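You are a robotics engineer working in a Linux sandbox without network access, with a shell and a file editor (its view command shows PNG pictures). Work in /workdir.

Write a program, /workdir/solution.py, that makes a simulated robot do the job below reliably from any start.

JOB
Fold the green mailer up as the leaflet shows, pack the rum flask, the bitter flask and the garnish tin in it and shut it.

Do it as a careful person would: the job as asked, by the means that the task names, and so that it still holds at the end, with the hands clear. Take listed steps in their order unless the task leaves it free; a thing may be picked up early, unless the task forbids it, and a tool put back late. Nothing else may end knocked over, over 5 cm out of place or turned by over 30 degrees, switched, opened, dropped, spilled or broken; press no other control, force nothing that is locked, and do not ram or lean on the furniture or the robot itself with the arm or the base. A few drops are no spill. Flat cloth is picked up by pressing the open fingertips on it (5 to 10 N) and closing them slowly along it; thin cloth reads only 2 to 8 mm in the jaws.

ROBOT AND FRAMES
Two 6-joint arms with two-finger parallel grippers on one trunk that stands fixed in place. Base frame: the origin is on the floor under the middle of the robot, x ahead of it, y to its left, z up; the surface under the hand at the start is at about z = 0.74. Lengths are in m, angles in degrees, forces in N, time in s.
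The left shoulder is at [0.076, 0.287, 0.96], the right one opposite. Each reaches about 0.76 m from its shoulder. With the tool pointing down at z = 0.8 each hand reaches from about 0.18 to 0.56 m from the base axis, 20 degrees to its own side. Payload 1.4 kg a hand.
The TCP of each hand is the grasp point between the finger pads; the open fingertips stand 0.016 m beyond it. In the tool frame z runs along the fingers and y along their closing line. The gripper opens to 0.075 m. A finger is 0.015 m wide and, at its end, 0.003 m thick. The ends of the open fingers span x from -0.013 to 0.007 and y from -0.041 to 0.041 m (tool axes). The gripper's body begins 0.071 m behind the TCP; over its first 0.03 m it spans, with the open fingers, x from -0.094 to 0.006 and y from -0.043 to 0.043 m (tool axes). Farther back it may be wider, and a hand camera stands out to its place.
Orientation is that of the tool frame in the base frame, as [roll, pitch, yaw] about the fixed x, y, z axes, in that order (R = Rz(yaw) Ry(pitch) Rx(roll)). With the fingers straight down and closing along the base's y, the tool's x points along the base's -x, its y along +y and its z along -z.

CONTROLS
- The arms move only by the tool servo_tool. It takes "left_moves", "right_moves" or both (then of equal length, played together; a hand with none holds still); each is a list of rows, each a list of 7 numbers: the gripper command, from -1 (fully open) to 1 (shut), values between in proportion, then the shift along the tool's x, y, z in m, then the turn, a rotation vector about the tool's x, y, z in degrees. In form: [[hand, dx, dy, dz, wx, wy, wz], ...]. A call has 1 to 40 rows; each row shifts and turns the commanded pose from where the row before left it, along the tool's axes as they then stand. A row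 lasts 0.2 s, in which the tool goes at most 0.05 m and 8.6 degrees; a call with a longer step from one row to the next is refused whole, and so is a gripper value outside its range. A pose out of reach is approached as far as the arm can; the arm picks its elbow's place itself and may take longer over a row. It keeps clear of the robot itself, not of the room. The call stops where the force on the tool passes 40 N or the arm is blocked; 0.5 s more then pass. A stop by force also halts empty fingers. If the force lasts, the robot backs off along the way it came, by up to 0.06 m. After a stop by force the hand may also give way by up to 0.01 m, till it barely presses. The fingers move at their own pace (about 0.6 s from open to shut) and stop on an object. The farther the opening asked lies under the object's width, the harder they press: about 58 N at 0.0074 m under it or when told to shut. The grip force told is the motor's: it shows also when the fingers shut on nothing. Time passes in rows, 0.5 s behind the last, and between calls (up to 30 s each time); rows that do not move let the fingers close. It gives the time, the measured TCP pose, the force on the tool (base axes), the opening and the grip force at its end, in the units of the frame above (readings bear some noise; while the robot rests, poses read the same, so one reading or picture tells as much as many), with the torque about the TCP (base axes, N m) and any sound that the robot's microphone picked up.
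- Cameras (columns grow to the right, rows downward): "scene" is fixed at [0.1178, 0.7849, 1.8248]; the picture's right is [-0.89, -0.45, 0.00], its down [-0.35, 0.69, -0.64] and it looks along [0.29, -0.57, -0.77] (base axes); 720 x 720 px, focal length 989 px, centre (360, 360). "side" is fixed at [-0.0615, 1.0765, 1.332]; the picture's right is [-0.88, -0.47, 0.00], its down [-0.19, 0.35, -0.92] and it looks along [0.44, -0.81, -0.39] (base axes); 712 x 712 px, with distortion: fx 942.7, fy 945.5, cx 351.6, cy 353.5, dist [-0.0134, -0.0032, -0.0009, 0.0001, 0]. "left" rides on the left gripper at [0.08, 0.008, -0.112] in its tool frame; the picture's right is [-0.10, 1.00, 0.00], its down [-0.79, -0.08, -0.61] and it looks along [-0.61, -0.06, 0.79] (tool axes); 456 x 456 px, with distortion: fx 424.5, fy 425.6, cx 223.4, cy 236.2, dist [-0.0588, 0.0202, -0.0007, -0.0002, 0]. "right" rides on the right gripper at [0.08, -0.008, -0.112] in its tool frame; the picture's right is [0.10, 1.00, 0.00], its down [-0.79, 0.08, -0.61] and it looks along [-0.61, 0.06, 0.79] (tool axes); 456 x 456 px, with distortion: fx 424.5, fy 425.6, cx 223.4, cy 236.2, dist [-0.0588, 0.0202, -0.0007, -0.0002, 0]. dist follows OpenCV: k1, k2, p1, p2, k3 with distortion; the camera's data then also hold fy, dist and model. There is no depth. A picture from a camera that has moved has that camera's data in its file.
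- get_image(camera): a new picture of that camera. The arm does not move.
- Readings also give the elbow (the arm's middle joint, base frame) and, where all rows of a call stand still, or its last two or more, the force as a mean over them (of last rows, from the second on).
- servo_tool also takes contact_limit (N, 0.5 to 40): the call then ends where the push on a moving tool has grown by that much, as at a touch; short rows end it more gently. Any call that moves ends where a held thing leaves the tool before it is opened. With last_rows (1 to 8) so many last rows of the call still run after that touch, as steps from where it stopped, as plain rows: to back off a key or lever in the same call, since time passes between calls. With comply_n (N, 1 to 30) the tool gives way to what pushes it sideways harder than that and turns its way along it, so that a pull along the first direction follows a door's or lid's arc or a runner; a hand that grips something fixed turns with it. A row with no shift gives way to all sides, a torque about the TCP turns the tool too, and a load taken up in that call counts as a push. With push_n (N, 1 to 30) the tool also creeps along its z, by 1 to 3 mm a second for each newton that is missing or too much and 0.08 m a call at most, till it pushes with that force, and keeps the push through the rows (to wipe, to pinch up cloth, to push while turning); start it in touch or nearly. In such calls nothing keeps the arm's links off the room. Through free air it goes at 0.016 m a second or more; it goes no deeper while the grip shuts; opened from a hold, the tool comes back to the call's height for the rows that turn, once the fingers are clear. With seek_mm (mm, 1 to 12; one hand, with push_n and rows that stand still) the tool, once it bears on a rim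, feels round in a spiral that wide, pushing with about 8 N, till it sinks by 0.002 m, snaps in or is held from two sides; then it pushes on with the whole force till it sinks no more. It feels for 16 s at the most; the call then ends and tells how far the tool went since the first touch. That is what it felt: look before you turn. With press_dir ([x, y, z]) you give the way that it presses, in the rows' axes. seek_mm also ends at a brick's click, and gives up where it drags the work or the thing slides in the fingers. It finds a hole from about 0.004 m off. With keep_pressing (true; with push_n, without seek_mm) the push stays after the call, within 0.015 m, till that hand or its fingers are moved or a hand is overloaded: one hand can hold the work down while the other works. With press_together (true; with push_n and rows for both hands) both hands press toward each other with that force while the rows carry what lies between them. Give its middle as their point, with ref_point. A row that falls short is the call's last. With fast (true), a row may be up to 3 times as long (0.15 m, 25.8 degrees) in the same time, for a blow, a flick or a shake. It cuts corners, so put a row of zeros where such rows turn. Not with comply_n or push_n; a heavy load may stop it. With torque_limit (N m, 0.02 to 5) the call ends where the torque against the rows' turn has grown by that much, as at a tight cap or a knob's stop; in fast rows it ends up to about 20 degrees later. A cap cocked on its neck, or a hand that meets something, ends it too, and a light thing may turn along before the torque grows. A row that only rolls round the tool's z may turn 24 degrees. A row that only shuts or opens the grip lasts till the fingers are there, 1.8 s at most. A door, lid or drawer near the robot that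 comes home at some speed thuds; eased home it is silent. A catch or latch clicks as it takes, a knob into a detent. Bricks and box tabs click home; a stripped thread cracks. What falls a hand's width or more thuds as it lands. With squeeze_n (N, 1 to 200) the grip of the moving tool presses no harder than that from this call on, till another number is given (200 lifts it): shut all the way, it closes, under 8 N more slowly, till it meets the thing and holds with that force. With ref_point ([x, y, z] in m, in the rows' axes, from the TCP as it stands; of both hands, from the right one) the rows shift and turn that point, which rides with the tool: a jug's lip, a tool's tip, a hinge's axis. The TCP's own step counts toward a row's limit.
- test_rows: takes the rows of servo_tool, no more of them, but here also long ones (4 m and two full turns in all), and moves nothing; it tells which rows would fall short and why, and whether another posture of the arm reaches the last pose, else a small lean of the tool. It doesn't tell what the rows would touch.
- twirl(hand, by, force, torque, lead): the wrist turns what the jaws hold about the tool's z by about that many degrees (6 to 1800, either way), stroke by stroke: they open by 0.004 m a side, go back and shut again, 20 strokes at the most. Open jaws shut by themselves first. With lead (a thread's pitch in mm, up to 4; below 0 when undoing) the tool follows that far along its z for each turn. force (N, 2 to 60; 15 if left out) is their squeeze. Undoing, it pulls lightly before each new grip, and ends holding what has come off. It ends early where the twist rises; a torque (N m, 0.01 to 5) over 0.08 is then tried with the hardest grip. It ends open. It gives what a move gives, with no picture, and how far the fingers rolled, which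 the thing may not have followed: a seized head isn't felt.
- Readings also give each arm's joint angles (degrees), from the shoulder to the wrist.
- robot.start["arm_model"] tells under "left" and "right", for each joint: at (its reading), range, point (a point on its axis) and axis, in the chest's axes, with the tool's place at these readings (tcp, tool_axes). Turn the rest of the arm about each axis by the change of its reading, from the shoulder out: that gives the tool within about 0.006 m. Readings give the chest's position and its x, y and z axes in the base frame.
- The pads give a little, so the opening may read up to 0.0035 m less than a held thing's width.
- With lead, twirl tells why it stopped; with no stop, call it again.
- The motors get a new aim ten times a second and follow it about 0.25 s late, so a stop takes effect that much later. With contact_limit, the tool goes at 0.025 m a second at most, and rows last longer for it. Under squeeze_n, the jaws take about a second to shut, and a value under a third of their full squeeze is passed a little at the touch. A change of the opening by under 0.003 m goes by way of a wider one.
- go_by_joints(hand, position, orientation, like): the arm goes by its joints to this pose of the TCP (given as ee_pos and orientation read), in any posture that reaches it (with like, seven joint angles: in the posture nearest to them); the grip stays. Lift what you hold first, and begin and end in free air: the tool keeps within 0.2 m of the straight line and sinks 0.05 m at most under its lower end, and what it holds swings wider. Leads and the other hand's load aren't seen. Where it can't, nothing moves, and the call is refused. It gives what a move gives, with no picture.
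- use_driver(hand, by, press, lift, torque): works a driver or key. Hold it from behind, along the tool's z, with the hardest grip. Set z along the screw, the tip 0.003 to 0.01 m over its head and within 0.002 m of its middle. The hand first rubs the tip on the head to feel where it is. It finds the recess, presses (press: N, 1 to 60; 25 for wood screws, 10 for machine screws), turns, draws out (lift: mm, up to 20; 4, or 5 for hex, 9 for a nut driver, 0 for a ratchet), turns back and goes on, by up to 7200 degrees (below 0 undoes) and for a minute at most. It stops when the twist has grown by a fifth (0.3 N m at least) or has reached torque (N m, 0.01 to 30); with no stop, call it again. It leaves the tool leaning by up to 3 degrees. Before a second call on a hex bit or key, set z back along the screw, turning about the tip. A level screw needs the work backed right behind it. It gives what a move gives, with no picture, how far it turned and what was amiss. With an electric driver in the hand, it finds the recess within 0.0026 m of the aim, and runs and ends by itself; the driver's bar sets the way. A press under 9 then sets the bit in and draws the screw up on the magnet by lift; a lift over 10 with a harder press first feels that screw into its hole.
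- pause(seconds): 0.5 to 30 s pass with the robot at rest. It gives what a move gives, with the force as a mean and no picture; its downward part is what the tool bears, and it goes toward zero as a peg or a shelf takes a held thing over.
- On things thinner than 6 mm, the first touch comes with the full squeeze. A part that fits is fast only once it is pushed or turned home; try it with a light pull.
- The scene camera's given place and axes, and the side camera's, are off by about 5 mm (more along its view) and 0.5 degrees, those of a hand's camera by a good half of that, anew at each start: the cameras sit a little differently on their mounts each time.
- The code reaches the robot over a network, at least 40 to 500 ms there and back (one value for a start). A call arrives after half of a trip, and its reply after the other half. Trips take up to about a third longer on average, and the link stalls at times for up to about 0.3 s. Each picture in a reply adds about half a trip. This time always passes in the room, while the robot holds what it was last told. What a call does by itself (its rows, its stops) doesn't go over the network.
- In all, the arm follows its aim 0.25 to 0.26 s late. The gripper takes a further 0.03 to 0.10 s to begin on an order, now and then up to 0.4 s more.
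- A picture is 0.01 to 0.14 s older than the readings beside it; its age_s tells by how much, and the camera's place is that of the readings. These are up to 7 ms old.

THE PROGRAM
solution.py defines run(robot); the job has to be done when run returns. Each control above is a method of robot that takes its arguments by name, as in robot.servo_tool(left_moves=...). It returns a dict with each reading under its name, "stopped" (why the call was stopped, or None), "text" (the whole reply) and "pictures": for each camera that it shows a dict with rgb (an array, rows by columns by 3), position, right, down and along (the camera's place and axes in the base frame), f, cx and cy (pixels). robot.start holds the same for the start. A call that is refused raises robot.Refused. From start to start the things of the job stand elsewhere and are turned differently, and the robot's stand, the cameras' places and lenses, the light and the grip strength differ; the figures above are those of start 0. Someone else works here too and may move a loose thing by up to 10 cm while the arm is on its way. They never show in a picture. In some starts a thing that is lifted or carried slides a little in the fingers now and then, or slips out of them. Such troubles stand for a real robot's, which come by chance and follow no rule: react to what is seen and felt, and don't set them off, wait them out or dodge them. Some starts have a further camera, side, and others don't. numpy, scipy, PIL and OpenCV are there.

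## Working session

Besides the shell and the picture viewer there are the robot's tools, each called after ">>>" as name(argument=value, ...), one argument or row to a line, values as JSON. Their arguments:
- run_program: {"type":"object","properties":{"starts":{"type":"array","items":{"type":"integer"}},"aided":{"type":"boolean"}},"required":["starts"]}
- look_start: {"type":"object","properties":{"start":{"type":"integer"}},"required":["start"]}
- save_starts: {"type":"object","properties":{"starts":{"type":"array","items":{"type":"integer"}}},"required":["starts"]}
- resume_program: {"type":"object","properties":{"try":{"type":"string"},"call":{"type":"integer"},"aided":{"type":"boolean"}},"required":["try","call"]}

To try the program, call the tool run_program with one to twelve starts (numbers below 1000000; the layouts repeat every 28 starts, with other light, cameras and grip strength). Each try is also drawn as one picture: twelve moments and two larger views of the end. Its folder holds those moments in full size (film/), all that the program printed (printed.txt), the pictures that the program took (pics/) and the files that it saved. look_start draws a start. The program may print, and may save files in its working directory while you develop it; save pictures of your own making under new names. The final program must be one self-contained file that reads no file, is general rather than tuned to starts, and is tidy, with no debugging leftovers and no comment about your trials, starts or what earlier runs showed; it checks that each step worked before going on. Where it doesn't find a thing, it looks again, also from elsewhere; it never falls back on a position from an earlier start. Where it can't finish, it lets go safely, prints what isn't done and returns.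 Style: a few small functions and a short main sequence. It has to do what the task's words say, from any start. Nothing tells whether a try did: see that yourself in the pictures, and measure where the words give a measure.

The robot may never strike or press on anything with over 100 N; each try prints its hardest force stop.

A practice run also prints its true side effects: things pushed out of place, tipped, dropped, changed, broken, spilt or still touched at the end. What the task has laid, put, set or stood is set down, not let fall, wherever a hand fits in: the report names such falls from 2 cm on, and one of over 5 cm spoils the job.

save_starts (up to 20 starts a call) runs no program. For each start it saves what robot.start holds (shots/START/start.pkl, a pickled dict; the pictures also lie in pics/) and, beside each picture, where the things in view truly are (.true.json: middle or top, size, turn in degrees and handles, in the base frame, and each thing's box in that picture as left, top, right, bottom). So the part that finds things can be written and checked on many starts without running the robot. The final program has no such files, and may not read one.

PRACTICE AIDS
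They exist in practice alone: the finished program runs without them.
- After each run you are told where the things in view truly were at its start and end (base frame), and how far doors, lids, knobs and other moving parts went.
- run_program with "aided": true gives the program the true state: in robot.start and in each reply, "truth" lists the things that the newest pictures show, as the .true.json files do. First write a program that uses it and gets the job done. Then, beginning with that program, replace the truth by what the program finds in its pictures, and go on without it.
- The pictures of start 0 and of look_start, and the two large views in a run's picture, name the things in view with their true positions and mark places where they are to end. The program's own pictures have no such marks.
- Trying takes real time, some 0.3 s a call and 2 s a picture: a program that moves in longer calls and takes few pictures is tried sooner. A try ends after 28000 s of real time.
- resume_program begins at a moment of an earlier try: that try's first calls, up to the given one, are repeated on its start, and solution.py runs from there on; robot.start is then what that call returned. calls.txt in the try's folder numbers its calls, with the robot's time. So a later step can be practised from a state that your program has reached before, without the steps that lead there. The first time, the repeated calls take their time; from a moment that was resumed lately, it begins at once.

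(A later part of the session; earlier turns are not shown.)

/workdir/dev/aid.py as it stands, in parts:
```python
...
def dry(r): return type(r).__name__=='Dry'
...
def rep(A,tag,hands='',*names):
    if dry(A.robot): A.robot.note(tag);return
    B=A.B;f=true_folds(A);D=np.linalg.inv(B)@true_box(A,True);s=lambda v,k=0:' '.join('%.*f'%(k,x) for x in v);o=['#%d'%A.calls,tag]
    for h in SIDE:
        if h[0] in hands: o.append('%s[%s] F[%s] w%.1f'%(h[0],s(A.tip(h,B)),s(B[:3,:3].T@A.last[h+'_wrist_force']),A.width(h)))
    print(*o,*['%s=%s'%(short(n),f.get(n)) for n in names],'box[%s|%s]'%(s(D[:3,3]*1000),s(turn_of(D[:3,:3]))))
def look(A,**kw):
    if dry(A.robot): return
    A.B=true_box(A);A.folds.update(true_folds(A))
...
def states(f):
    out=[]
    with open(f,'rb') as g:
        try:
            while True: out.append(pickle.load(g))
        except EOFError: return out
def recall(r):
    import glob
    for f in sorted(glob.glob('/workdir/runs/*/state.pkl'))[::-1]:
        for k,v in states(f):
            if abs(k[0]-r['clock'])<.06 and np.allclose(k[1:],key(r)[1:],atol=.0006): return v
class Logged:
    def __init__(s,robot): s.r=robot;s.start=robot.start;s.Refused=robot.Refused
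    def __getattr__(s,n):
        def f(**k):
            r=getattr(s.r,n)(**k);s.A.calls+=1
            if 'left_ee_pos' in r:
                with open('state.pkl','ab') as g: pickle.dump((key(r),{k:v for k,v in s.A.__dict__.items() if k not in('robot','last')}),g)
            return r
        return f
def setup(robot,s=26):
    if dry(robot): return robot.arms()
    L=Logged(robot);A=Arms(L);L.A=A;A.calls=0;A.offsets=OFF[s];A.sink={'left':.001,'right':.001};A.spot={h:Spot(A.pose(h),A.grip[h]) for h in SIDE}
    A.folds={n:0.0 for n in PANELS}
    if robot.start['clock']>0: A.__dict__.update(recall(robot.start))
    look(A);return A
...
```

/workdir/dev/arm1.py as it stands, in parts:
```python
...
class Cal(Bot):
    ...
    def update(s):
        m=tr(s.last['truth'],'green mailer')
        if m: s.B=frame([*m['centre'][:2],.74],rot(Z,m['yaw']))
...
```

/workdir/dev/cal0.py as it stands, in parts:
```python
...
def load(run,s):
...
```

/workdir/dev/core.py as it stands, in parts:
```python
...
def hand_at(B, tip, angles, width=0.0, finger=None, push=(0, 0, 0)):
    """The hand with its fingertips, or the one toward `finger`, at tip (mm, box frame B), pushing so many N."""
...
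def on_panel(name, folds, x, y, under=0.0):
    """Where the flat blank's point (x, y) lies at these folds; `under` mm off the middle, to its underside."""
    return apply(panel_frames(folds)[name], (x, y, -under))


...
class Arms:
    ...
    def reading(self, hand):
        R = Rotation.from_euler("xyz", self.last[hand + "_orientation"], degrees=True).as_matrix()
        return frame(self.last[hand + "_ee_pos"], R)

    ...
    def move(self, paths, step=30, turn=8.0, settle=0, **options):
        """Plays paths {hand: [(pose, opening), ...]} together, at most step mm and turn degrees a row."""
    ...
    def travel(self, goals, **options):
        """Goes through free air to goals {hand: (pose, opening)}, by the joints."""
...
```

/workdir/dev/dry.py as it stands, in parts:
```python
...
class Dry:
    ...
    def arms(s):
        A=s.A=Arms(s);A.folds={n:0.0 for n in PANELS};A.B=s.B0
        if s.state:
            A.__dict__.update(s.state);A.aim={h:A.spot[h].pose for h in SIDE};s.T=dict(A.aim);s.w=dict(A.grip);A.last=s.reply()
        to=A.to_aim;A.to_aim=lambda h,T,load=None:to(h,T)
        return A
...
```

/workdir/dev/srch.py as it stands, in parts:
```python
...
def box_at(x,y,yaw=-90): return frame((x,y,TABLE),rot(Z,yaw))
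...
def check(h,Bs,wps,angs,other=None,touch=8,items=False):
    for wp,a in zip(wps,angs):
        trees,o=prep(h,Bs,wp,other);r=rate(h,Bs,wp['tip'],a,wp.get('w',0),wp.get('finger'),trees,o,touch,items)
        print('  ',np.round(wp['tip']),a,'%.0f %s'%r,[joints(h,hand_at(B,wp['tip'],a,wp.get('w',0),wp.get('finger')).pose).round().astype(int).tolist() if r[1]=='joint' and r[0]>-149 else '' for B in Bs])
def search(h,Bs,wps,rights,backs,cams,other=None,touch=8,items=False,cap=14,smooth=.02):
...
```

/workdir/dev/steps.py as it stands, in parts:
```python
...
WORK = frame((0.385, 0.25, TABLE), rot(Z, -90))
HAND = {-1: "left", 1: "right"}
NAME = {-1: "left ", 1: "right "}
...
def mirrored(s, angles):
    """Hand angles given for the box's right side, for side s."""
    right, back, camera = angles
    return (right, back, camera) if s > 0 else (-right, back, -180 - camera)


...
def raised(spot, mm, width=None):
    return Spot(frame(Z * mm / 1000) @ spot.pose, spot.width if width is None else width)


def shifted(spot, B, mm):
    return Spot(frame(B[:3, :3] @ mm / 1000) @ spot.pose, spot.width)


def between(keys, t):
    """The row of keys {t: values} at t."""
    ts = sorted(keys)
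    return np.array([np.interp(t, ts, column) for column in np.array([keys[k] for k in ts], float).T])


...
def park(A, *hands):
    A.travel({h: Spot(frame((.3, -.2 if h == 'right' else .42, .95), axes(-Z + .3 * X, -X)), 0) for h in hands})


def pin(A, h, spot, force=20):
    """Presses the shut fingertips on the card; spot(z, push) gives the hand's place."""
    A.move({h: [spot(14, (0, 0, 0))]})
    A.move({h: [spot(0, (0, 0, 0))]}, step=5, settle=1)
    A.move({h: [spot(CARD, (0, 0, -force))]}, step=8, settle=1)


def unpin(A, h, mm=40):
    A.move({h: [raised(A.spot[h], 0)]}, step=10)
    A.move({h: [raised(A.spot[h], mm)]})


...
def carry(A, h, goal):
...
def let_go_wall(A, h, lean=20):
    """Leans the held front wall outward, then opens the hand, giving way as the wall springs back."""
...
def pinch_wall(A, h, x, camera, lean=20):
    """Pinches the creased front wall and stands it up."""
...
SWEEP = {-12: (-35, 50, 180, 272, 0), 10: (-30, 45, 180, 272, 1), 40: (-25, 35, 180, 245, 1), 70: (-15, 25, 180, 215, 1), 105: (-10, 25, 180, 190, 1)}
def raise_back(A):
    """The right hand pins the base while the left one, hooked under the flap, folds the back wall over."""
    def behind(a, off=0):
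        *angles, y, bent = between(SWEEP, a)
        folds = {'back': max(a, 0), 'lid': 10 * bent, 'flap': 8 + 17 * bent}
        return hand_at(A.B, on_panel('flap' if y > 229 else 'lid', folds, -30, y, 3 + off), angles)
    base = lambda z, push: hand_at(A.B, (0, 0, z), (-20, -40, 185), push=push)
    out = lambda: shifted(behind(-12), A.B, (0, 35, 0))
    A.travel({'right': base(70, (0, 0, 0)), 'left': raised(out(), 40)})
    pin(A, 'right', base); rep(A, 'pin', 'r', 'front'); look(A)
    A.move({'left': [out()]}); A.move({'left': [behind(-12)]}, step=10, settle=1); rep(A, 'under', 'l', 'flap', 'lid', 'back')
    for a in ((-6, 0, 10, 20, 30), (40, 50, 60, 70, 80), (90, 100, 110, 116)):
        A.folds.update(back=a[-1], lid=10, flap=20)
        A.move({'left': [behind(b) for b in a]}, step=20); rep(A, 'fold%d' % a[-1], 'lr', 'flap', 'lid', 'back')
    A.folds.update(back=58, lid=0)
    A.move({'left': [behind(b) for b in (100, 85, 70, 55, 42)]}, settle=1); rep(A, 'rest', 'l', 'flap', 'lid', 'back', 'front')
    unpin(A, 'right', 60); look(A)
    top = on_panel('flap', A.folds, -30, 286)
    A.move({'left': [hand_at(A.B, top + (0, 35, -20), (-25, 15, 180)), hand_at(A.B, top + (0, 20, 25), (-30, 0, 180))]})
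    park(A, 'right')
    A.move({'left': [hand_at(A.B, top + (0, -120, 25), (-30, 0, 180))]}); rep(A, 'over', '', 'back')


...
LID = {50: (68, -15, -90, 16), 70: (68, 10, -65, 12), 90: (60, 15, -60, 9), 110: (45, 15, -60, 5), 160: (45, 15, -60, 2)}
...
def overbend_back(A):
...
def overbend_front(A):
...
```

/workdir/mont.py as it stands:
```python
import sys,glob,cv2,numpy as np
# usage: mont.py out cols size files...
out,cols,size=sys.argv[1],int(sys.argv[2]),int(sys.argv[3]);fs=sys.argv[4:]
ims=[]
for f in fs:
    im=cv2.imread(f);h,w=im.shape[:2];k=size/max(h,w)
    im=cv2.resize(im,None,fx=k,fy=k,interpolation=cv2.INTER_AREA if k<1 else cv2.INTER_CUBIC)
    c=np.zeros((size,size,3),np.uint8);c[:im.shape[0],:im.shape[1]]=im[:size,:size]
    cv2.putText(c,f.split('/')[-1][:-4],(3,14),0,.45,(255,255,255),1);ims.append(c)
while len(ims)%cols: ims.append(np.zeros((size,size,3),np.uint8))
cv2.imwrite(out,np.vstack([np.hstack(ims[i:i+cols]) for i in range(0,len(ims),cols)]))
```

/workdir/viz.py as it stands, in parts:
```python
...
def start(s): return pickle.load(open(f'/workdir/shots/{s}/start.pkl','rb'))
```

```bash
cd /workdir; python3 - <<'E'
s=open('dev/steps.py').read()
a=s.index('SWEEP = ');b=s.index("    top = on_panel('flap'")
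s=s[:a]+'''SWEEP = {0: (-35, 50, 180), 30: (-30, 45, 180), 45: (-30, 45, 180), 75: (-15, 28, 180), 100: (-10, 25, 180)}


def raise_back(A):
    """The right hand pins the base while the left one, hooked under the flap, folds the back wall over."""
    behind = lambda a, y=272, under=-4: hand_at(A.B, on_panel('lid', {'back': a}, -30, y, under), between(SWEEP, a))
    base = lambda z, push: hand_at(A.B, (0, 0, z), (-20, -40, 185), push=push)
    out = lambda: shifted(behind(0), A.B, (0, 35, 0))
    A.travel({'right': base(70, (0, 0, 0)), 'left': raised(out(), 40)})
    pin(A, 'right', base); rep(A, 'pin', 'r', 'front'); look(A)
    A.move({'left': [out()]}); A.move({'left': [behind(0)]}, step=10, settle=1); rep(A, 'under', 'l', 'flap', 'lid', 'back')
    for a in ((8, 16, 24, 32, 40), (50, 60, 70, 80, 90, 103)):
        A.folds.update(back=a[-1] - 18, lid=10, flap=25)
        A.move({'left': [behind(b) for b in a]}, step=20); rep(A, 'fold%d' % a[-1], 'lr', 'flap', 'lid', 'back')
    A.folds.update(back=41, lid=0)
    A.move({'left': [behind(b) for b in (85, 70, 55, 40)] + [behind(40, 218, 6)]}); rep(A, 'rest', 'l', 'flap', 'lid', 'back')
    for a in ((55, 70, 85, 100), (112, 122)):
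        A.folds.update(back=a[-1] - 6, lid=10, flap=20)
        A.move({'left': [behind(b, 218 - (b - 40) / 4, 3) for b in a]}, step=20); rep(A, 'fold%d' % a[-1], 'lr', 'flap', 'lid', 'back')
    A.folds.update(back=58, lid=0)
    A.move({'left': [behind(b, 222, 3) for b in (100, 85, 70, 55)] + [behind(50, 250, 3)]}, settle=1); rep(A, 'rest', 'l', 'flap', 'lid', 'back', 'front')
    unpin(A, 'right', 60); look(A)
'''+s[b:]
s=s.replace("top + (0, 20, 25), (-30, 0, 180))]})\n    park(A, 'right')","top + (0, 20, 25), (-30, 0, 180))]})\n    park(A, 'right')")
open('dev/steps.py','w').write(s)
E
cat > solution.py <<'E'
import sys; sys.path[:0]=['/workdir/dev']
from steps import *
def run(robot):
    A=setup(robot)
    raise_back(A)
    pinch_wall(A,'left',25,180)
    carry(A,'left',WORK)
    let_go_wall(A,'left',20)
    overbend_back(A)
    overbend_front(A)
E
python3 dev/dry.py 030_start26 56 2>&1 | head -14
```

```text
   6 pin 
   9 under ltable:5
  12 fold40 
  15 fold103 
  18 rest l/flap:2
  20 fold100 
  22 fold122 hands:-0
  25 rest l/flap:2
  33 over 
  39 clamp 
  41 upright 
  46 carried l/lid:4 l/right wing:4
  50 free 
  57 pin 
```

>>> resume_program(
  try="030_start26",
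  call=56,
  aided=true,
)

```text
start 26: the program crashed; ended at 97 s after 0 calls; force stops 0; side effects: none; picture: runs/031_start26/film.png
truly, at the start (base frame, m): green mailer middle [0.434, 0.072, 0.741], turned -97.0 degrees; rum flask middle [0.603, -0.36, 0.76], turned 101.0 degrees; green mailer inside top [0.437, 0.071, 0.743], turned -97.0 degrees; bitter flask middle [0.585, -0.27, 0.76], turned 97.0 degrees; garnish tin middle [0.567, -0.18, 0.759], turned 104.0 degrees; green mailer front wall middle [0.346, 0.082, 0.741], turned to 0.0 degrees (shut 90.0, open 0.0); green mailer right front ear middle [0.334, -0.038, 0.741], turned to -0.0 degrees (shut 90.0, open 0.0); green mailer left front ear middle [0.361, 0.201, 0.741], turned to -0.0 degrees (shut 90.0, open 0.0); green mailer right outer wall middle [0.419, -0.058, 0.741], turned to -0.0 degrees (shut 90.0, open 0.0); green mailer right wall top middle [0.415, -0.092, 0.741], turned to 0.0 degrees (shut 90.0, open 0.0); green mailer right inner wall middle [0.411, -0.126, 0.741], turned to 0.0 degrees (shut 90.0, open 0.0); green mailer left outer wall middle [0.448, 0.201, 0.741], turned to -0.0 degrees (shut 90.0, open 0.0); green mailer back wall middle [0.521, 0.062, 0.741], turned to -0.0 degrees (shut 90.0, open 0.0); green mailer right back ear middle [0.506, -0.057, 0.741], turned to 0.0 degrees (shut 90.0, open 0.0); green mailer left wall top middle [0.452, 0.235, 0.741], turned to 0.0 degrees (shut 90.0, open 0.0); green mailer left inner wall middle [0.456, 0.269, 0.741], turned to 0.0 degrees (shut 90.0, open 0.0)
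truly, at the end (base frame, m): green mailer middle [0.424, 0.199, 0.742], turned -1.0 degrees; rum flask middle [0.614, -0.35, 0.76], turned 89.0 degrees; green mailer inside top [0.424, 0.203, 0.743], turned -1.0 degrees; bitter flask middle [0.615, -0.258, 0.76], turned 85.0 degrees; garnish tin middle [0.616, -0.166, 0.759], turned 92.0 degrees; green mailer tuck flap middle [0.43, 0.455, 0.75], turned to 18.3 degrees (shut 90.0, open 0.0); green mailer lid middle [0.428, 0.374, 0.742], turned to 0.1 degrees (shut 90.0, open 0.0); green mailer left lid wing middle [0.318, 0.377, 0.742], turned to 0.7 degrees (shut 90.0, open 0.0); green mailer right lid wing middle [0.538, 0.371, 0.742], turned to 0.6 degrees (shut 90.0, open 0.0); green mailer back wall middle [0.426, 0.287, 0.742], turned to -0.1 degrees (shut 90.0, open 0.0); green mailer left back ear middle [0.306, 0.289, 0.742], turned to 0.7 degrees (shut 90.0, open 0.0); green mailer right back ear middle [0.546, 0.283, 0.742], turned to 0.2 degrees (shut 90.0, open 0.0); green mailer left outer wall middle [0.294, 0.202, 0.742], turned to -0.0 degrees (shut 90.0, open 0.0); green mailer left wall top middle [0.259, 0.203, 0.742], turned to -0.1 degrees (shut 90.0, open 0.0); green mailer right outer wall middle [0.554, 0.196, 0.742], turned to 0.0 degrees (shut 90.0, open 0.0); green mailer left inner wall middle [0.225, 0.204, 0.741], turned to -0.1 degrees (shut 90.0, open 0.0)
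truly, parts that move: green mailer front wall turns from 90 (shut) to 0 (open) degrees: 0 at the start, 0 to 85.6 on the way, 46.6 at the end; green mailer right front ear turns from 90 (shut) to 0 (open) degrees: -0 at the start, -0 to -0 on the way, -0 at the end; green mailer left front ear turns from 90 (shut) to 0 (open) degrees: -0 at the start, -0 to -0 on the way, 0 at the end; green mailer right outer wall turns from 90 (shut) to 0 (open) degrees: -0 at the start, -0.1 to 0.8 on the way, 0 at the end; green mailer right wall top turns from 90 (shut) to 0 (open) degrees: 0 at the start, -0.1 to 0.1 on the way, 0.1 at the end; green mailer right inner wall turns from 90 (shut) to 0 (open) degrees: 0 at the start, 0 to 0 on the way, -0 at the end; green mailer left outer wall turns from 90 (shut) to 0 (open) degrees: -0 at the start, -0 to 0.8 on the way, -0 at the end; green mailer back wall turns from 90 (shut) to 0 (open) degrees: -0 at the start, -0.1 to 0.4 on the way, -0.1 at the end
Traceback (most recent call last):
  File "solution.py", line 4, in run
    A=setup(robot)
  File "/workdir/dev/aid.py", line 58, in setup
    if robot.start['clock']>0: A.__dict__.update(recall(robot.start))
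                               ~~~~~~~~~~~~~~~~~^^^^^^^^^^^^^^^^^^^^^
TypeError: 'NoneType' object is not iterable
```

```bash
cd /workdir; cat runs/$(ls runs | tail -1)/printed.txt | head -18
```

```text
Traceback (most recent call last):
  File "solution.py", line 4, in run
    A=setup(robot)
  File "/workdir/dev/aid.py", line 58, in setup
    if robot.start['clock']>0: A.__dict__.update(recall(robot.start))
                               ~~~~~~~~~~~~~~~~~^^^^^^^^^^^^^^^^^^^^^
TypeError: 'NoneType' object is not iterable
```

```bash
cd /workdir; python3 - <<'E'
s=open('dev/aid.py').read()
a=s.index('def recall');b=s.index('class Logged')
s=s[:a]+'''def recall(run,call):
    import glob
    return [v for k,v in states(glob.glob('/workdir/runs/%03d_*/state.pkl'%run)[0]) if v['calls']==call][0]
'''+s[b:]
s=s.replace("def setup(robot,s=26):\n    if dry(robot): return robot.arms()","def setup(robot,resume=None,s=26):\n    if dry(robot):\n        robot.state=resume and recall(*resume);return robot.arms()")
s=s.replace("    if robot.start['clock']>0: A.__dict__.update(recall(robot.start))\n","""    if resume:
        A.__dict__.update(recall(*resume))
        for h in SIDE:
            d=(A.reading(h)-A.aim[h])[:3,3]*1000;print('resume',h,d.round(1))
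            if not A.spot[h].load.any() and np.linalg.norm(d)>2.5: A.aim[h]=A.reading(h)
""")
open('dev/aid.py','w').write(s)
E
sed -i 's/A=setup(robot)/A=setup(robot,(30,56))/' solution.py; python3 dev/dry.py | tail -1
```

```text
53 calls
```

>>> resume_program(
  try="030_start26",
  call=56,
  aided=true,
)

```text
start 26: the program ran to its end; ended at 205 s after 53 calls; force stops 0; side effects: gift box right side is still touched; picture: runs/032_start26/film.png
truly, at the start (base frame, m): green mailer middle [0.434, 0.072, 0.741], turned -97.0 degrees; rum flask middle [0.603, -0.36, 0.76], turned 101.0 degrees; green mailer inside top [0.437, 0.071, 0.743], turned -97.0 degrees; bitter flask middle [0.585, -0.27, 0.76], turned 97.0 degrees; garnish tin middle [0.567, -0.18, 0.759], turned 104.0 degrees; green mailer front wall middle [0.346, 0.082, 0.741], turned to 0.0 degrees (shut 90.0, open 0.0); green mailer right front ear middle [0.334, -0.038, 0.741], turned to -0.0 degrees (shut 90.0, open 0.0); green mailer left front ear middle [0.361, 0.201, 0.741], turned to -0.0 degrees (shut 90.0, open 0.0); green mailer right outer wall middle [0.419, -0.058, 0.741], turned to -0.0 degrees (shut 90.0, open 0.0); green mailer right wall top middle [0.415, -0.092, 0.741], turned to 0.0 degrees (shut 90.0, open 0.0); green mailer right inner wall middle [0.411, -0.126, 0.741], turned to 0.0 degrees (shut 90.0, open 0.0); green mailer left outer wall middle [0.448, 0.201, 0.741], turned to -0.0 degrees (shut 90.0, open 0.0); green mailer back wall middle [0.521, 0.062, 0.741], turned to -0.0 degrees (shut 90.0, open 0.0); green mailer right back ear middle [0.506, -0.057, 0.741], turned to 0.0 degrees (shut 90.0, open 0.0); green mailer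 left wall top middle [0.452, 0.235, 0.741], turned to 0.0 degrees (shut 90.0, open 0.0); green mailer left inner wall middle [0.456, 0.269, 0.741], turned to 0.0 degrees (shut 90.0, open 0.0)
truly, at the end (base frame, m): green mailer middle [0.437, 0.252, 0.742], turned -102.0 degrees; rum flask middle [0.614, -0.35, 0.76], turned 89.0 degrees; green mailer inside top [0.441, 0.251, 0.743], turned -102.0 degrees; bitter flask middle [0.615, -0.258, 0.76], turned 85.0 degrees; garnish tin middle [0.616, -0.166, 0.759], turned 92.0 degrees; green mailer right wall top middle [0.403, 0.09, 0.741], turned to 1.6 degrees (shut 90.0, open 0.0); green mailer right inner wall middle [0.395, 0.057, 0.742], turned to -0.0 degrees (shut 90.0, open 0.0); green mailer right outer wall middle [0.41, 0.124, 0.741], turned to -0.1 degrees (shut 90.0, open 0.0); green mailer right back ear middle [0.476, 0.121, 0.77], turned to -0.9 degrees (shut 90.0, open 0.0); green mailer right front ear middle [0.338, 0.15, 0.765], turned to 0.1 degrees (shut 90.0, open 0.0); green mailer front wall middle [0.362, 0.267, 0.766], turned to 50.4 degrees (shut 90.0, open 0.0); green mailer right lid wing middle [0.494, 0.129, 0.857], turned to 23.9 degrees (shut 90.0, open 0.0); green mailer left front ear middle [0.387, 0.385, 0.765], turned to 0.0 degrees (shut 90.0, open 0.0); green mailer back wall middle [0.501, 0.238, 0.772], turned to 72.6 degrees (shut 90.0, open 0.0); green mailer left outer wall middle [0.464, 0.379, 0.742], turned to -0.1 degrees (shut 90.0, open 0.0); green mailer lid middle [0.526, 0.233, 0.854], turned to 1.0 degrees (shut 90.0, open 0.0)
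truly, parts that move: green mailer front wall turns from 90 (shut) to 0 (open) degrees: 0 at the start, 0 to 92.5 on the way, 50.4 at the end; green mailer right front ear turns from 90 (shut) to 0 (open) degrees: -0 at the start, -0.3 to 0.1 on the way, 0.1 at the end; green mailer left front ear turns from 90 (shut) to 0 (open) degrees: -0 at the start, -0 to -0 on the way, 0 at the end; green mailer right outer wall turns from 90 (shut) to 0 (open) degrees: -0 at the start, -0.1 to 2.3 on the way, -0.1 at the end; green mailer right wall top turns from 90 (shut) to 0 (open) degrees: 0 at the start, -0.1 to 2.1 on the way, 1.6 at the end; green mailer right inner wall turns from 90 (shut) to 0 (open) degrees: 0 at the start, -0.1 to 0 on the way, -0 at the end; green mailer left outer wall turns from 90 (shut) to 0 (open) degrees: -0 at the start, -0.2 to 0.2 on the way, -0.1 at the end; green mailer back wall turns from 90 (shut) to 0 (open) degrees: -0 at the start, -0.1 to 118.9 on the way, 72.6 at the end
ume left [ 0.8  1.  -1.2]
resume right [ 0.2 -0.1  0.1]
#60 pin r[-1 -0 -0] F[-3 -4 21] w0.1 fr=46.1 box[1 2 -0|0 -0 0]
#62 under l[-29 277 2] F[-0 4 -1] w0.1 flap=19.9 lid=-0.0 bk=0.0 box[0 0 -0|0 -0 -0]
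#63 fold40 l[-29 224 138] F[3 6 -2] w0.1 r[-2 -2 -0] F[-3 -3 19] w0.1 flap=24.7 lid=12.2 bk=27.1 box[0 0 -0|0 0 -0]
#64 fold103 l[-28 7 209] F[0 1 1] w0.1 r[-2 -2 -0] F[-3 -3 19] w0.1 flap=25.8 lid=10.4 bk=91.5 box[0 1 -0|0 0 -0]
#65 rest l[-29 186 98] F[1 3 0] w0.1 flap=20.1 lid=1.4 bk=41.7 box[0 1 -0|0 0 -0]
#66 fold100 l[-29 37 143] F[0 2 1] w0.1 r[-2 -2 -0] F[-1 -3 18] w0.1 flap=19.6 lid=6.0 bk=96.2 box[0 1 -0|0 0 -0]
#67 fold122 l[-29 -13 123] F[0 3 6] w0.1 r[-2 -2 -0] F[-2 -3 19] w0.1 flap=-13.3 lid=2.9 bk=118.9 box[0 1 -0|0 0 0]
#68 rest l[-30 185 146] F[-2 -2 1] w0.1 flap=-1.3 lid=1.0 bk=53.1 fr=46.0 box[0 1 -0|0 0 -0]
#73 over bk=52.9 box[-0 0 0|0 -0 0]
#77 clamp l[24 -76 35] F[-2 1 7] w2.4 fr=66.4 box[-0 -3 -0|0 -0 1]
#78 upright l[27 -55 41] F[3 -2 1] w2.4 fr=88.0 box[1 1 0|-0 -0 1]
#79 carried l[26 -48 40] F[-0 0 3] w2.4 fr=86.0 box[0 12 0|-0 -0 1]
#82 free fr=48.4 box[-0 2 -0|0 -0 -0]
#86 pin l[-160 9 -2] F[-1 1 18] w0.0 box[0 0 -0|0 0 -0]
#88 behind r[111 155 85] F[1 0 0] w0.1 bk=50.2 box[-0 0 0|-0 -0 0]
#89 fold100 r[110 45 128] F[-6 11 -1] w0.1 bk=None lid=2.4 rwing=3.9 fr=None box[-0 -0 0|-18 -0 0]
#90 fold130 r[110 -17 102] F[-2 6 1] w0.1 bk=None lid=None rwing=4.7 fr=None box[-0 1 0|30 -0 0]
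#91 fold150 r[109 -44 72] F[-1 4 1] w0.1 bk=None lid=None rwing=16.4 fr=None box[-0 0 0|18 -0 0]
#92 fold160 r[105 -53 55] F[0 2 3] w0.1 bk=None lid=None rwing=37.3 fr=None box[-0 0 0|18 -0 0]
#93 fold165 r[108 -59 44] F[2 1 4] w0.1 bk=None lid=None rwing=51.7 fr=None box[-0 0 0|18 -0 0]
#94 rest r[113 95 126] F[2 -4 1] w0.1 bk=None lid=1.3 rwing=24.0 fr=None box[-0 0 0|19 -0 0]
#101 pin r[157 11 -1] F[1 -1 21] w0.1 box[0 -0 0|-11 0 0]
STOP None ["left hand out of reach, approached as far as the arm can: row 4 (row 4: the arm would meet the robot's body; short by 0.007 m and 0.0 degrees)"]
#103 behind l[-40 -113 22] F[-0 -2 5] w0.0 fr=47.3 box[-0 0 -0|0 0 -0]
#104 fold105 l[-41 -54 47] F[-2 -4 1] w0.0 fr=92.5 bk=75.6 box[-1 6 7|1 4 -2]
#105 fold135 l[-40 -33 35] F[-1 -4 2] w0.0 fr=88.2 bk=73.5 box[-2 26 -0|0 0 -8]
#106 fold150 l[-40 -23 27] F[-1 -5 1] w0.0 fr=88.9 bk=72.9 box[-2 33 -0|0 0 -11]
#107 fold158 l[-39 -20 21] F[-1 -4 2] w0.0 fr=89.0 bk=72.6 box[-2 36 -0|0 0 -12]
#108 rest l[-41 -72 49] F[1 -2 1] w0.0 fr=50.4 bk=72.6 box[-2 39 -0|0 0 -13]
```

```bash
cd /workdir; cat runs/$(ls runs | tail -1)/printed.txt | head -22
```

```text
resume left [ 0.8  1.  -1.2]
resume right [ 0.2 -0.1  0.1]
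#60 pin r[-1 -0 -0] F[-3 -4 21] w0.1 fr=46.1 box[1 2 -0|0 -0 0]
#62 under l[-29 277 2] F[-0 4 -1] w0.1 flap=19.9 lid=-0.0 bk=0.0 box[0 0 -0|0 -0 -0]
#63 fold40 l[-29 224 138] F[3 6 -2] w0.1 r[-2 -2 -0] F[-3 -3 19] w0.1 flap=24.7 lid=12.2 bk=27.1 box[0 0 -0|0 0 -0]
#64 fold103 l[-28 7 209] F[0 1 1] w0.1 r[-2 -2 -0] F[-3 -3 19] w0.1 flap=25.8 lid=10.4 bk=91.5 box[0 1 -0|0 0 -0]
#65 rest l[-29 186 98] F[1 3 0] w0.1 flap=20.1 lid=1.4 bk=41.7 box[0 1 -0|0 0 -0]
#66 fold100 l[-29 37 143] F[0 2 1] w0.1 r[-2 -2 -0] F[-1 -3 18] w0.1 flap=19.6 lid=6.0 bk=96.2 box[0 1 -0|0 0 -0]
#67 fold122 l[-29 -13 123] F[0 3 6] w0.1 r[-2 -2 -0] F[-2 -3 19] w0.1 flap=-13.3 lid=2.9 bk=118.9 box[0 1 -0|0 0 0]
#68 rest l[-30 185 146] F[-2 -2 1] w0.1 flap=-1.3 lid=1.0 bk=53.1 fr=46.0 box[0 1 -0|0 0 -0]
#73 over bk=52.9 box[-0 0 0|0 -0 0]
#77 clamp l[24 -76 35] F[-2 1 7] w2.4 fr=66.4 box[-0 -3 -0|0 -0 1]
#78 upright l[27 -55 41] F[3 -2 1] w2.4 fr=88.0 box[1 1 0|-0 -0 1]
#79 carried l[26 -48 40] F[-0 0 3] w2.4 fr=86.0 box[0 12 0|-0 -0 1]
#82 free fr=48.4 box[-0 2 -0|0 -0 -0]
#86 pin l[-160 9 -2] F[-1 1 18] w0.0 box[0 0 -0|0 0 -0]
#88 behind r[111 155 85] F[1 0 0] w0.1 bk=50.2 box[-0 0 0|-0 -0 0]
#89 fold100 r[110 45 128] F[-6 11 -1] w0.1 bk=None lid=2.4 rwing=3.9 fr=None box[-0 -0 0|-18 -0 0]
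#90 fold130 r[110 -17 102] F[-2 6 1] w0.1 bk=None lid=None rwing=4.7 fr=None box[-0 1 0|30 -0 0]
#91 fold150 r[109 -44 72] F[-1 4 1] w0.1 bk=None lid=None rwing=16.4 fr=None box[-0 0 0|18 -0 0]
#92 fold160 r[105 -53 55] F[0 2 3] w0.1 bk=None lid=None rwing=37.3 fr=None box[-0 0 0|18 -0 0]
#93 fold165 r[108 -59 44] F[2 1 4] w0.1 bk=None lid=None rwing=51.7 fr=None box[-0 0 0|18 -0 0]
```

```bash
cd /workdir; ls runs/032_start26/film; grep -E "^(8[6-9]|9[0-5]) " runs/032_start26/calls.txt
```

```text
00_96s.png
01_102s.png
02_109s.png
03_122s.png
04_130s.png
05_137s.png
06_149s.png
07_157s.png
08_167s.png
09_186s.png
10_198s.png
11_205s.png
86 161.4 s servo_tool
87 165.1 s servo_tool
88 167.1 s servo_tool
89 169.9 s servo_tool
90 172.0 s servo_tool
91 173.7 s servo_tool
92 175.0 s servo_tool
93 176.1 s servo_tool
94 179.2 s servo_tool
95 180.4 s servo_tool
```

View /workdir/runs/032_start26/film.png

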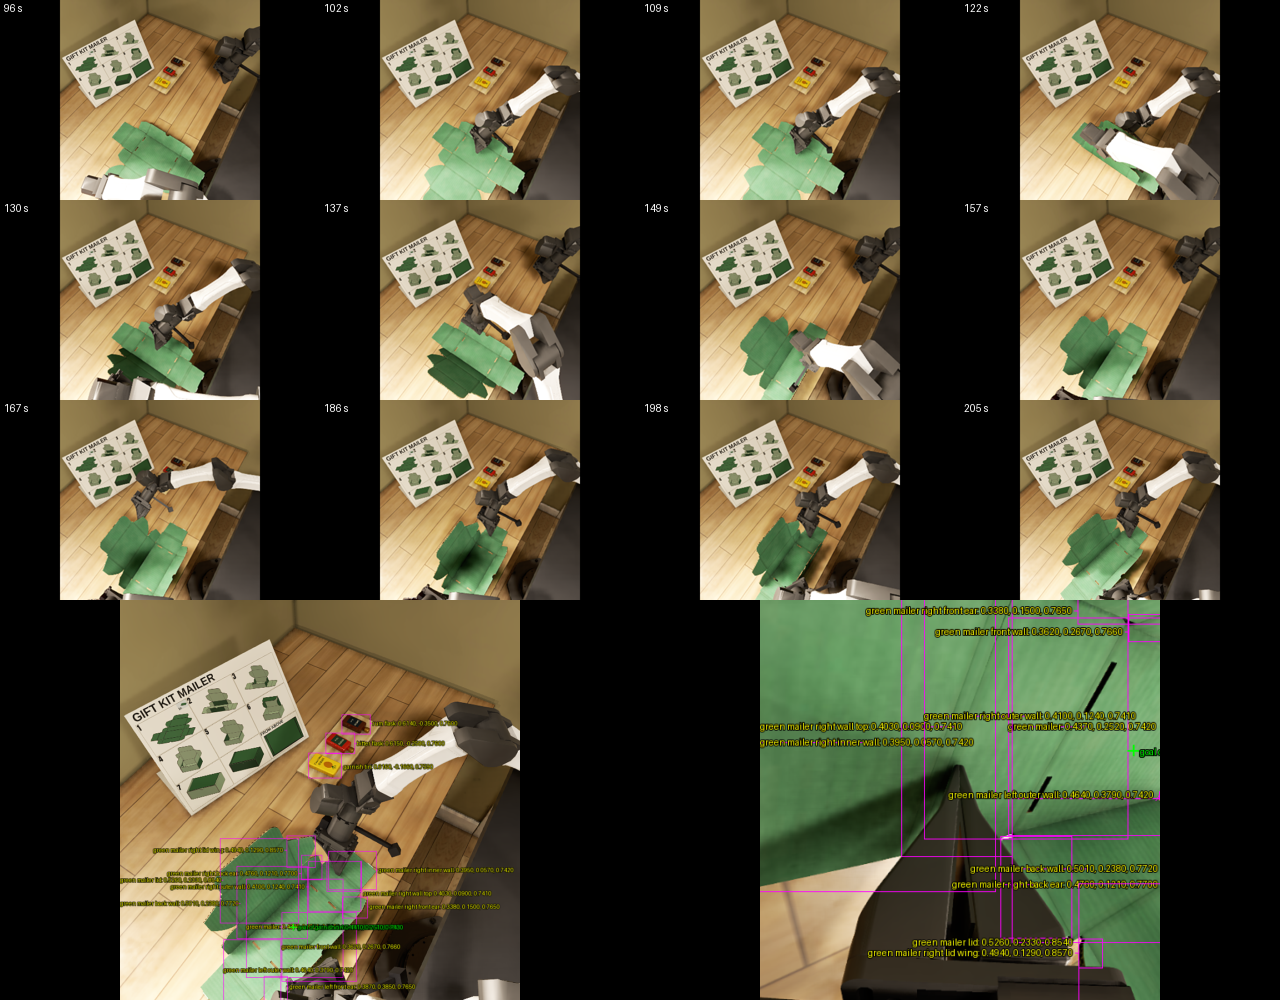

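```bash
cd /workdir; cat > solution.py <<'E'
import sys; sys.path[:0]=['/workdir/dev']
from steps import *
def run(robot):
    A=setup(robot,(32,88))
    def behind(a, off=0):
        *angles, under = between(LID, a)
        return hand_at(A.B, on_panel('right wing', {'back': a}, 100, 182, under + off), angles)
    for a in ((70, 85, 100,115,130),(140,),(150,),(160,)):
        A.move({'right': [behind(b) for b in a]}, step=15, settle=1);A.last.update(robot.get_image(camera='side')); rep(A, 'fold%d' % a[-1], 'lr', 'back', 'lid', 'right wing','left wing','flap', 'front','left back ear','right back ear')
    A.move({'right': [behind(b) for b in (150, 135, 120, 105, 90, 78)]}, settle=1);A.last.update(robot.get_image(camera='side')); rep(A, 'rest', 'r', 'back', 'lid', 'right wing', 'front')
E
```

```text
(no output)
```

>>> resume_program(
  try="032_start26",
  call=88,
  aided=true,
)

```text
start 26: the program ran to its end; ended at 179 s after 10 calls; force stops 0; side effects: gift box left side is still touched; picture: runs/033_start26/film.png
truly, at the start (base frame, m): green mailer middle [0.434, 0.072, 0.741], turned -97.0 degrees; rum flask middle [0.603, -0.36, 0.76], turned 101.0 degrees; green mailer inside top [0.437, 0.071, 0.743], turned -97.0 degrees; bitter flask middle [0.585, -0.27, 0.76], turned 97.0 degrees; garnish tin middle [0.567, -0.18, 0.759], turned 104.0 degrees; green mailer front wall middle [0.346, 0.082, 0.741], turned to 0.0 degrees (shut 90.0, open 0.0); green mailer right front ear middle [0.334, -0.038, 0.741], turned to -0.0 degrees (shut 90.0, open 0.0); green mailer left front ear middle [0.361, 0.201, 0.741], turned to -0.0 degrees (shut 90.0, open 0.0); green mailer right outer wall middle [0.419, -0.058, 0.741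], turned to -0.0 degrees (shut 90.0, open 0.0); green mailer right wall top middle [0.415, -0.092, 0.741], turned to 0.0 degrees (shut 90.0, open 0.0); green mailer right inner wall middle [0.411, -0.126, 0.741], turned to 0.0 degrees (shut 90.0, open 0.0); green mailer left outer wall middle [0.448, 0.201, 0.741], turned to -0.0 degrees (shut 90.0, open 0.0); green mailer back wall middle [0.521, 0.062, 0.741], turned to -0.0 degrees (shut 90.0, open 0.0); green mailer right back ear middle [0.506, -0.057, 0.741], turned to 0.0 degrees (shut 90.0, open 0.0); green mailer left wall top middle [0.452, 0.235, 0.741], turned to 0.0 degrees (shut 90.0, open 0.0); green mailer left inner wall middle [0.456, 0.269, 0.741], turned to 0.0 degrees (shut 90.0, open 0.0)
truly, at the end (base frame, m): green mailer middle [0.398, 0.251, 0.742], turned -89.0 degrees; rum flask middle [0.614, -0.35, 0.76], turned 89.0 degrees; green mailer inside top [0.402, 0.251, 0.743], turned -89.0 degrees; bitter flask middle [0.615, -0.258, 0.76], turned 85.0 degrees; garnish tin middle [0.616, -0.166, 0.759], turned 92.0 degrees; green mailer left wall top middle [0.396, 0.416, 0.741], turned to 0.9 degrees (shut 90.0, open 0.0); green mailer right lid wing middle [0.467, 0.141, 0.859], turned to 1.5 degrees (shut 90.0, open 0.0); green mailer left outer wall middle [0.396, 0.381, 0.741], turned to -0.1 degrees (shut 90.0, open 0.0); green mailer left inner wall middle [0.395, 0.45, 0.742], turned to -0.0 degrees (shut 90.0, open 0.0); green mailer left back ear middle [0.459, 0.371, 0.771], turned to -1.1 degrees (shut 90.0, open 0.0); green mailer left front ear middle [0.32, 0.37, 0.764], turned to 0.0 degrees (shut 90.0, open 0.0); green mailer right back ear middle [0.462, 0.132, 0.771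], turned to -1.1 degrees (shut 90.0, open 0.0); green mailer lid middle [0.466, 0.252, 0.858], turned to 11.5 degrees (shut 90.0, open 0.0); green mailer left lid wing middle [0.464, 0.362, 0.859], turned to 0.7 degrees (shut 90.0, open 0.0); green mailer tuck flap middle [0.466, 0.252, 0.941], turned to -1.3 degrees (shut 90.0, open 0.0); green mailer back wall middle [0.46, 0.252, 0.773], turned to 78.8 degrees (shut 90.0, open 0.0)
truly, parts that move: green mailer front wall turns from 90 (shut) to 0 (open) degrees: 0 at the start, 0 to 88.2 on the way, 48.4 at the end; green mailer right front ear turns from 90 (shut) to 0 (open) degrees: -0 at the start, -0 to -0 on the way, -0 at the end; green mailer left front ear turns from 90 (shut) to 0 (open) degrees: -0 at the start, -0 to -0 on the way, 0 at the end; green mailer right outer wall turns from 90 (shut) to 0 (open) degrees: -0 at the start, -0 to 0.5 on the way, 0 at the end; green mailer right wall top turns from 90 (shut) to 0 (open) degrees: 0 at the start, -0.1 to 0 on the way, -0.1 at the end; green mailer right inner wall turns from 90 (shut) to 0 (open) degrees: 0 at the start, 0 to 0 on the way, -0 at the end; green mailer left outer wall turns from 90 (shut) to 0 (open) degrees: -0 at the start, -0.1 to 0.1 on the way, -0.1 at the end; green mailer back wall turns from 90 (shut) to 0 (open) degrees: -0 at the start, -0.1 to 118.9 on the way, 78.8 at the end
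resume left [ -0.5 -15.5  17.3]
resume right [1.  0.4 2.7]
#89 fold130 l[-158 11 -2] F[-2 1 18] w0.0 r[98 -18 101] F[-2 5 -0] w0.0 bk=None lid=4.2 rwing=3.3 lwing=0.7 flap=None fr=None lbkE=0.1 rbkE=0.2 box[-0 0 0|12 -0 0]
#90 fold140 l[-158 11 -2] F[-1 2 18] w0.0 r[98 -34 87] F[2 0 1] w0.0 bk=None lid=None rwing=4.3 lwing=0.7 flap=None fr=None lbkE=-1.2 rbkE=-1.0 box[-0 0 0|15 -0 0]
#91 fold150 l[-158 11 -2] F[-0 1 17] w0.0 r[97 -44 71] F[-2 7 2] w0.0 bk=None lid=None rwing=10.2 lwing=0.7 flap=None fr=None lbkE=-5.5 rbkE=-5.2 box[-0 0 0|19 -0 -0]
#92 fold160 l[-158 11 -2] F[-1 2 19] w0.0 r[97 -52 53] F[1 4 2] w0.0 bk=None lid=None rwing=10.7 lwing=0.7 flap=None fr=None lbkE=-10.5 rbkE=-10.5 box[-0 0 0|19 -0 -0]
#93 rest r[101 95 121] F[-2 4 0] w0.0 bk=78.8 lid=11.5 rwing=1.5 fr=None box[0 -0 0|0 -0 -0]
```

```bash
cd /workdir; python3 mont.py pics/m.png 2 600 $(ls runs/033_start26/pics/*side.png | tail -5 | head -4)
```

```text
(no output)
```

View /workdir/pics/m.png

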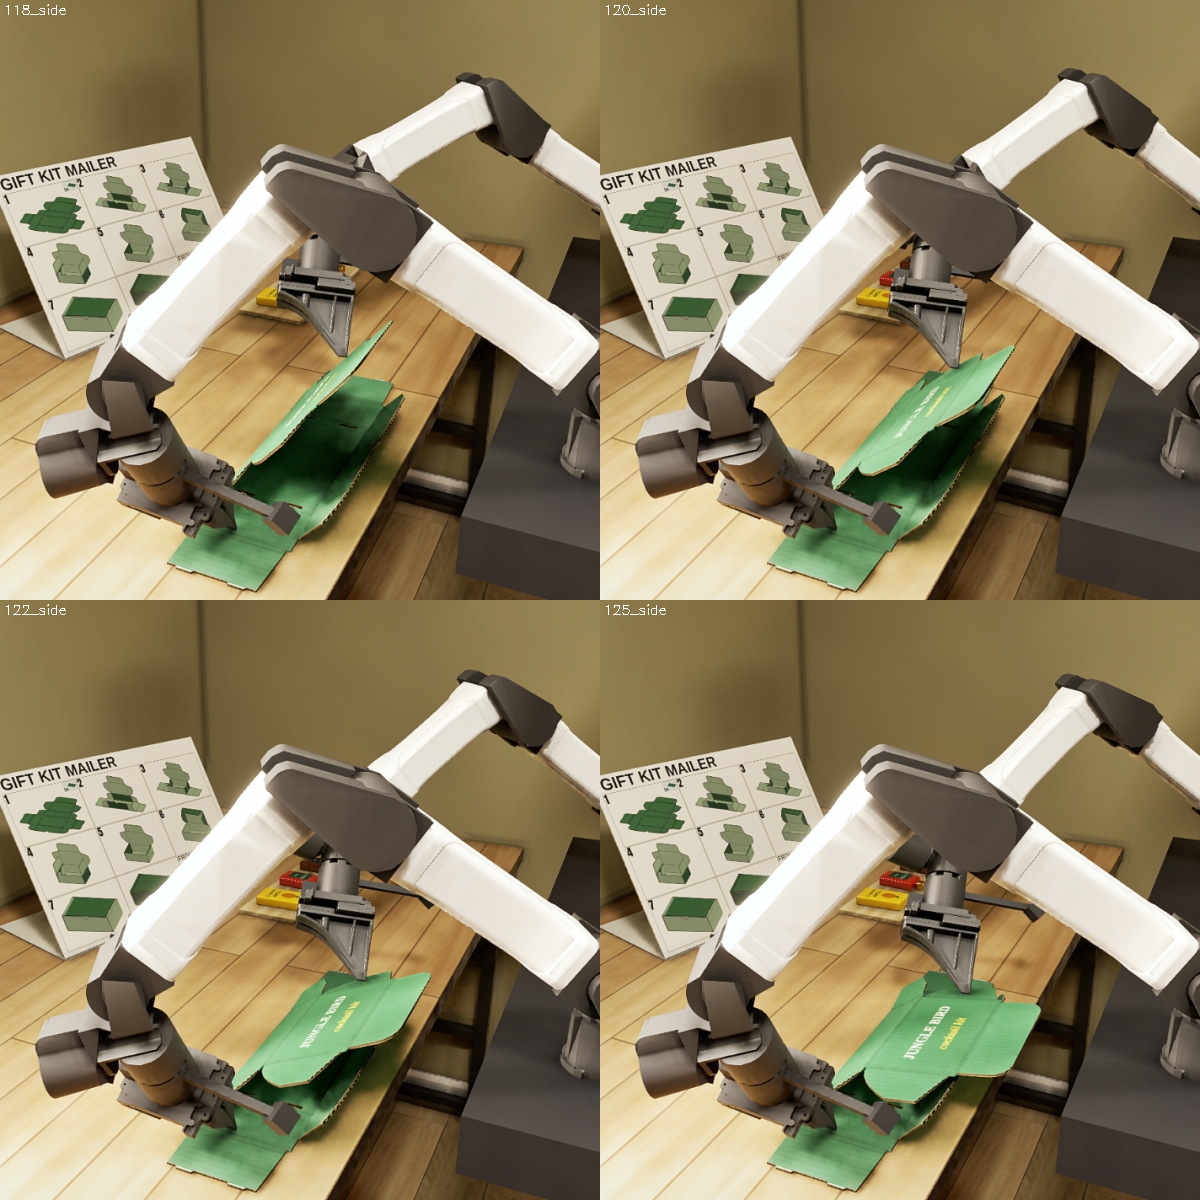

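```bash
cd /workdir/dev; cat > t.py <<'E'
from srch import *
from steps import *
Bs=[box_at(.395,.26),box_at(.38,.24),box_at(.385,.25)]
print('front overbend, left hand')
fo=lambda a:{'back':86,'front':a}
wps=[dict(tip=on_panel('front',fo(a),75,-56.5-52,u),folds=fo(a),on=['front'],skip=['right front ear']) for a,u in ((47,20),(47,4),(70,4),(90,4),(120,4),(145,4),(160,4))]
search('left',Bs,wps,range(-60,11,15),range(-40,11,10),range(-210,-59,30),other=((155,15,3),(45,0,-90)))
E
time python3 t.py
```

```text
front overbend, left hand
   [  75. -107.   26.] (0, -20, -180) 26 joint [[44, 12, 149, 5, 104, -48], [50, 12, 147, 7, 105, -42], [48, 12, 148, 6, 105, -44]]
   [ 75. -95.  37.] (0, -30, -180) 2 touch ['', '', '']
   [ 75. -78.  49.] (0, -40, -180) 13 touch ['', '', '']
   [ 75. -61.  53.] (0, -40, -180) 20 touch ['', '', '']
   [ 75. -34.  48.] (0, -40, -180) 24 joint [[41, 15, 151, -19, 115, -56], [47, 16, 150, -15, 118, -51], [45, 15, 151, -17, 117, -53]]
   [ 75. -16.  35.] (0, -40, -180) 26 joint [[39, 21, 149, -23, 114, -59], [44, 21, 148, -20, 117, -53], [42, 21, 149, -22, 115, -56]]
   [75. -9. 23.] (0, -40, -180) 20 hand ['', '', '']
real	0m30.290s
user	0m28.773s
sys	0m0.139s
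```

```bash
cd /workdir/dev; cat > t2.py <<'E'
from srch import *
from steps import *
Bs=[box_at(.395,.26),box_at(.38,.24),box_at(.385,.25)]
for s in (1,-1):
  h=HAND[s];n=NAME[s]
  pin=((-s*20,-5,3),mirrored(-s,(35,-10,0)))
  print(h,'pin');check(HAND[-s],Bs,[dict(tip=pin[0],folds={'back':88,'front':88},on=['base'],sign=-1)],[pin[1]])
  for e,sg,angs in (('back',1,[(45,0,-100),(40,-15,-110),(30,-40,-110),(25,-40,-115),(15,-40,-120),(10,-45,-125),(5,-50,-135),(5,-50,-135)]),('front',-1,[(15,-40,-135)]*3+[(25,-35,-135),(30,-30,-135),(40,-25,-135),(45,-15,-125),(45,-15,-125)])):
    k=n+e+' ear';fo=lambda a:{'back':88,'front':88,k:a,**({n+'back ear':95} if e=='front' else {})}
    wps=[dict(tip=on_panel(k,fo(a),s*137,sg*(56.5+16),5),folds=fo(a),on=[k]) for a in (0,30,60,90,120,140,158,170)]
    print(h,e);check(h,Bs,wps,[mirrored(s,a) for a in angs],other=pin)
E
time python3 t2.py
```

```text
right pin
   [-20  -5   3] (-35, -10, -180) -3 body ['', '', '']
right back
   [137.  62.  17.] (45, 0, -100) 4 touch ['', '', '']
   [134.  40.  18.] (40, -15, -110) 6 touch ['', '', '']
   [120.  23.  19.] (30, -40, -110) -2 body ['', '', '']
   [100.  15.  19.] (25, -40, -115) 2 body ['', '', '']
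   [78. 18. 19.] (15, -40, -120) -0 body ['', '', '']
   [66. 26. 18.] (10, -45, -125) 2 body ['', '', '']
   [58. 37. 18.] (5, -50, -135) 5 body ['', '', '']
   [55. 45. 18.] (5, -50, -135) -3 body ['', '', '']
right front
   [137. -62.  17.] (15, -40, -135) 11 touch ['', '', '']
   [134. -40.  18.] (15, -40, -135) 19 touch ['', '', '']
   [120. -23.  19.] (15, -40, -135) 17 touch ['', '', '']
   [100. -15.  19.] (25, -35, -135) 12 touch ['', '', '']
   [ 78. -18.  19.] (30, -30, -135) 8 touch ['', '', '']
   [ 66. -26.  18.] (40, -25, -135) 9 body ['', '', '']
   [ 58. -37.  18.] (45, -15, -125) 5 finger ['', '', '']
   [ 55. -45.  18.] (45, -15, -125) -6 touch ['', '', '']
left pin
   [20 -5  3] (35, -10, 0) -3 body ['', '', '']
left back
   [-137.   62.   17.] (-45, 0, -80) -63 joint [[-28, 83, 31, 91, 51, -27], [-26, 72, 53, 79, 51, -25], [-27, 76, 45, 83, 51, -26]]
   [-134.   40.   18.] (-40, -15, -70) 6 touch ['', '', '']
   [-120.   23.   19.] (-30, -40, -70) -2 body ['', '', '']
   [-100.   15.   19.] (-25, -40, -65) 2 body ['', '', '']
   [-78.  18.  19.] (-15, -40, -60) -0 body ['', '', '']
   [-66.  26.  18.] (-10, -45, -55) 2 body ['', '', '']
   [-58.  37.  18.] (-5, -50, -45) 5 body ['', '', '']
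   [-55.  45.  18.] (-5, -50, -45) -3 body ['', '', '']
left front
   [-137.  -62.   17.] (-15, -40, -45) 11 touch ['', '', '']
   [-134.  -40.   18.] (-15, -40, -45) 19 touch ['', '', '']
   [-120.  -23.   19.] (-15, -40, -45) 17 touch ['', '', '']
   [-100.  -15.   19.] (-25, -35, -45) 12 touch ['', '', '']
   [-78. -18.  19.] (-30, -30, -45) 8 touch ['', '', '']
   [-66. -26.  18.] (-40, -25, -45) 9 body ['', '', '']
   [-58. -37.  18.] (-45, -15, -55) 5 finger ['', '', '']
   [-55. -45.  18.] (-45, -15, -55) -6 touch ['', '', '']
real	0m2.586s
user	0m2.522s
sys	0m0.151s
```

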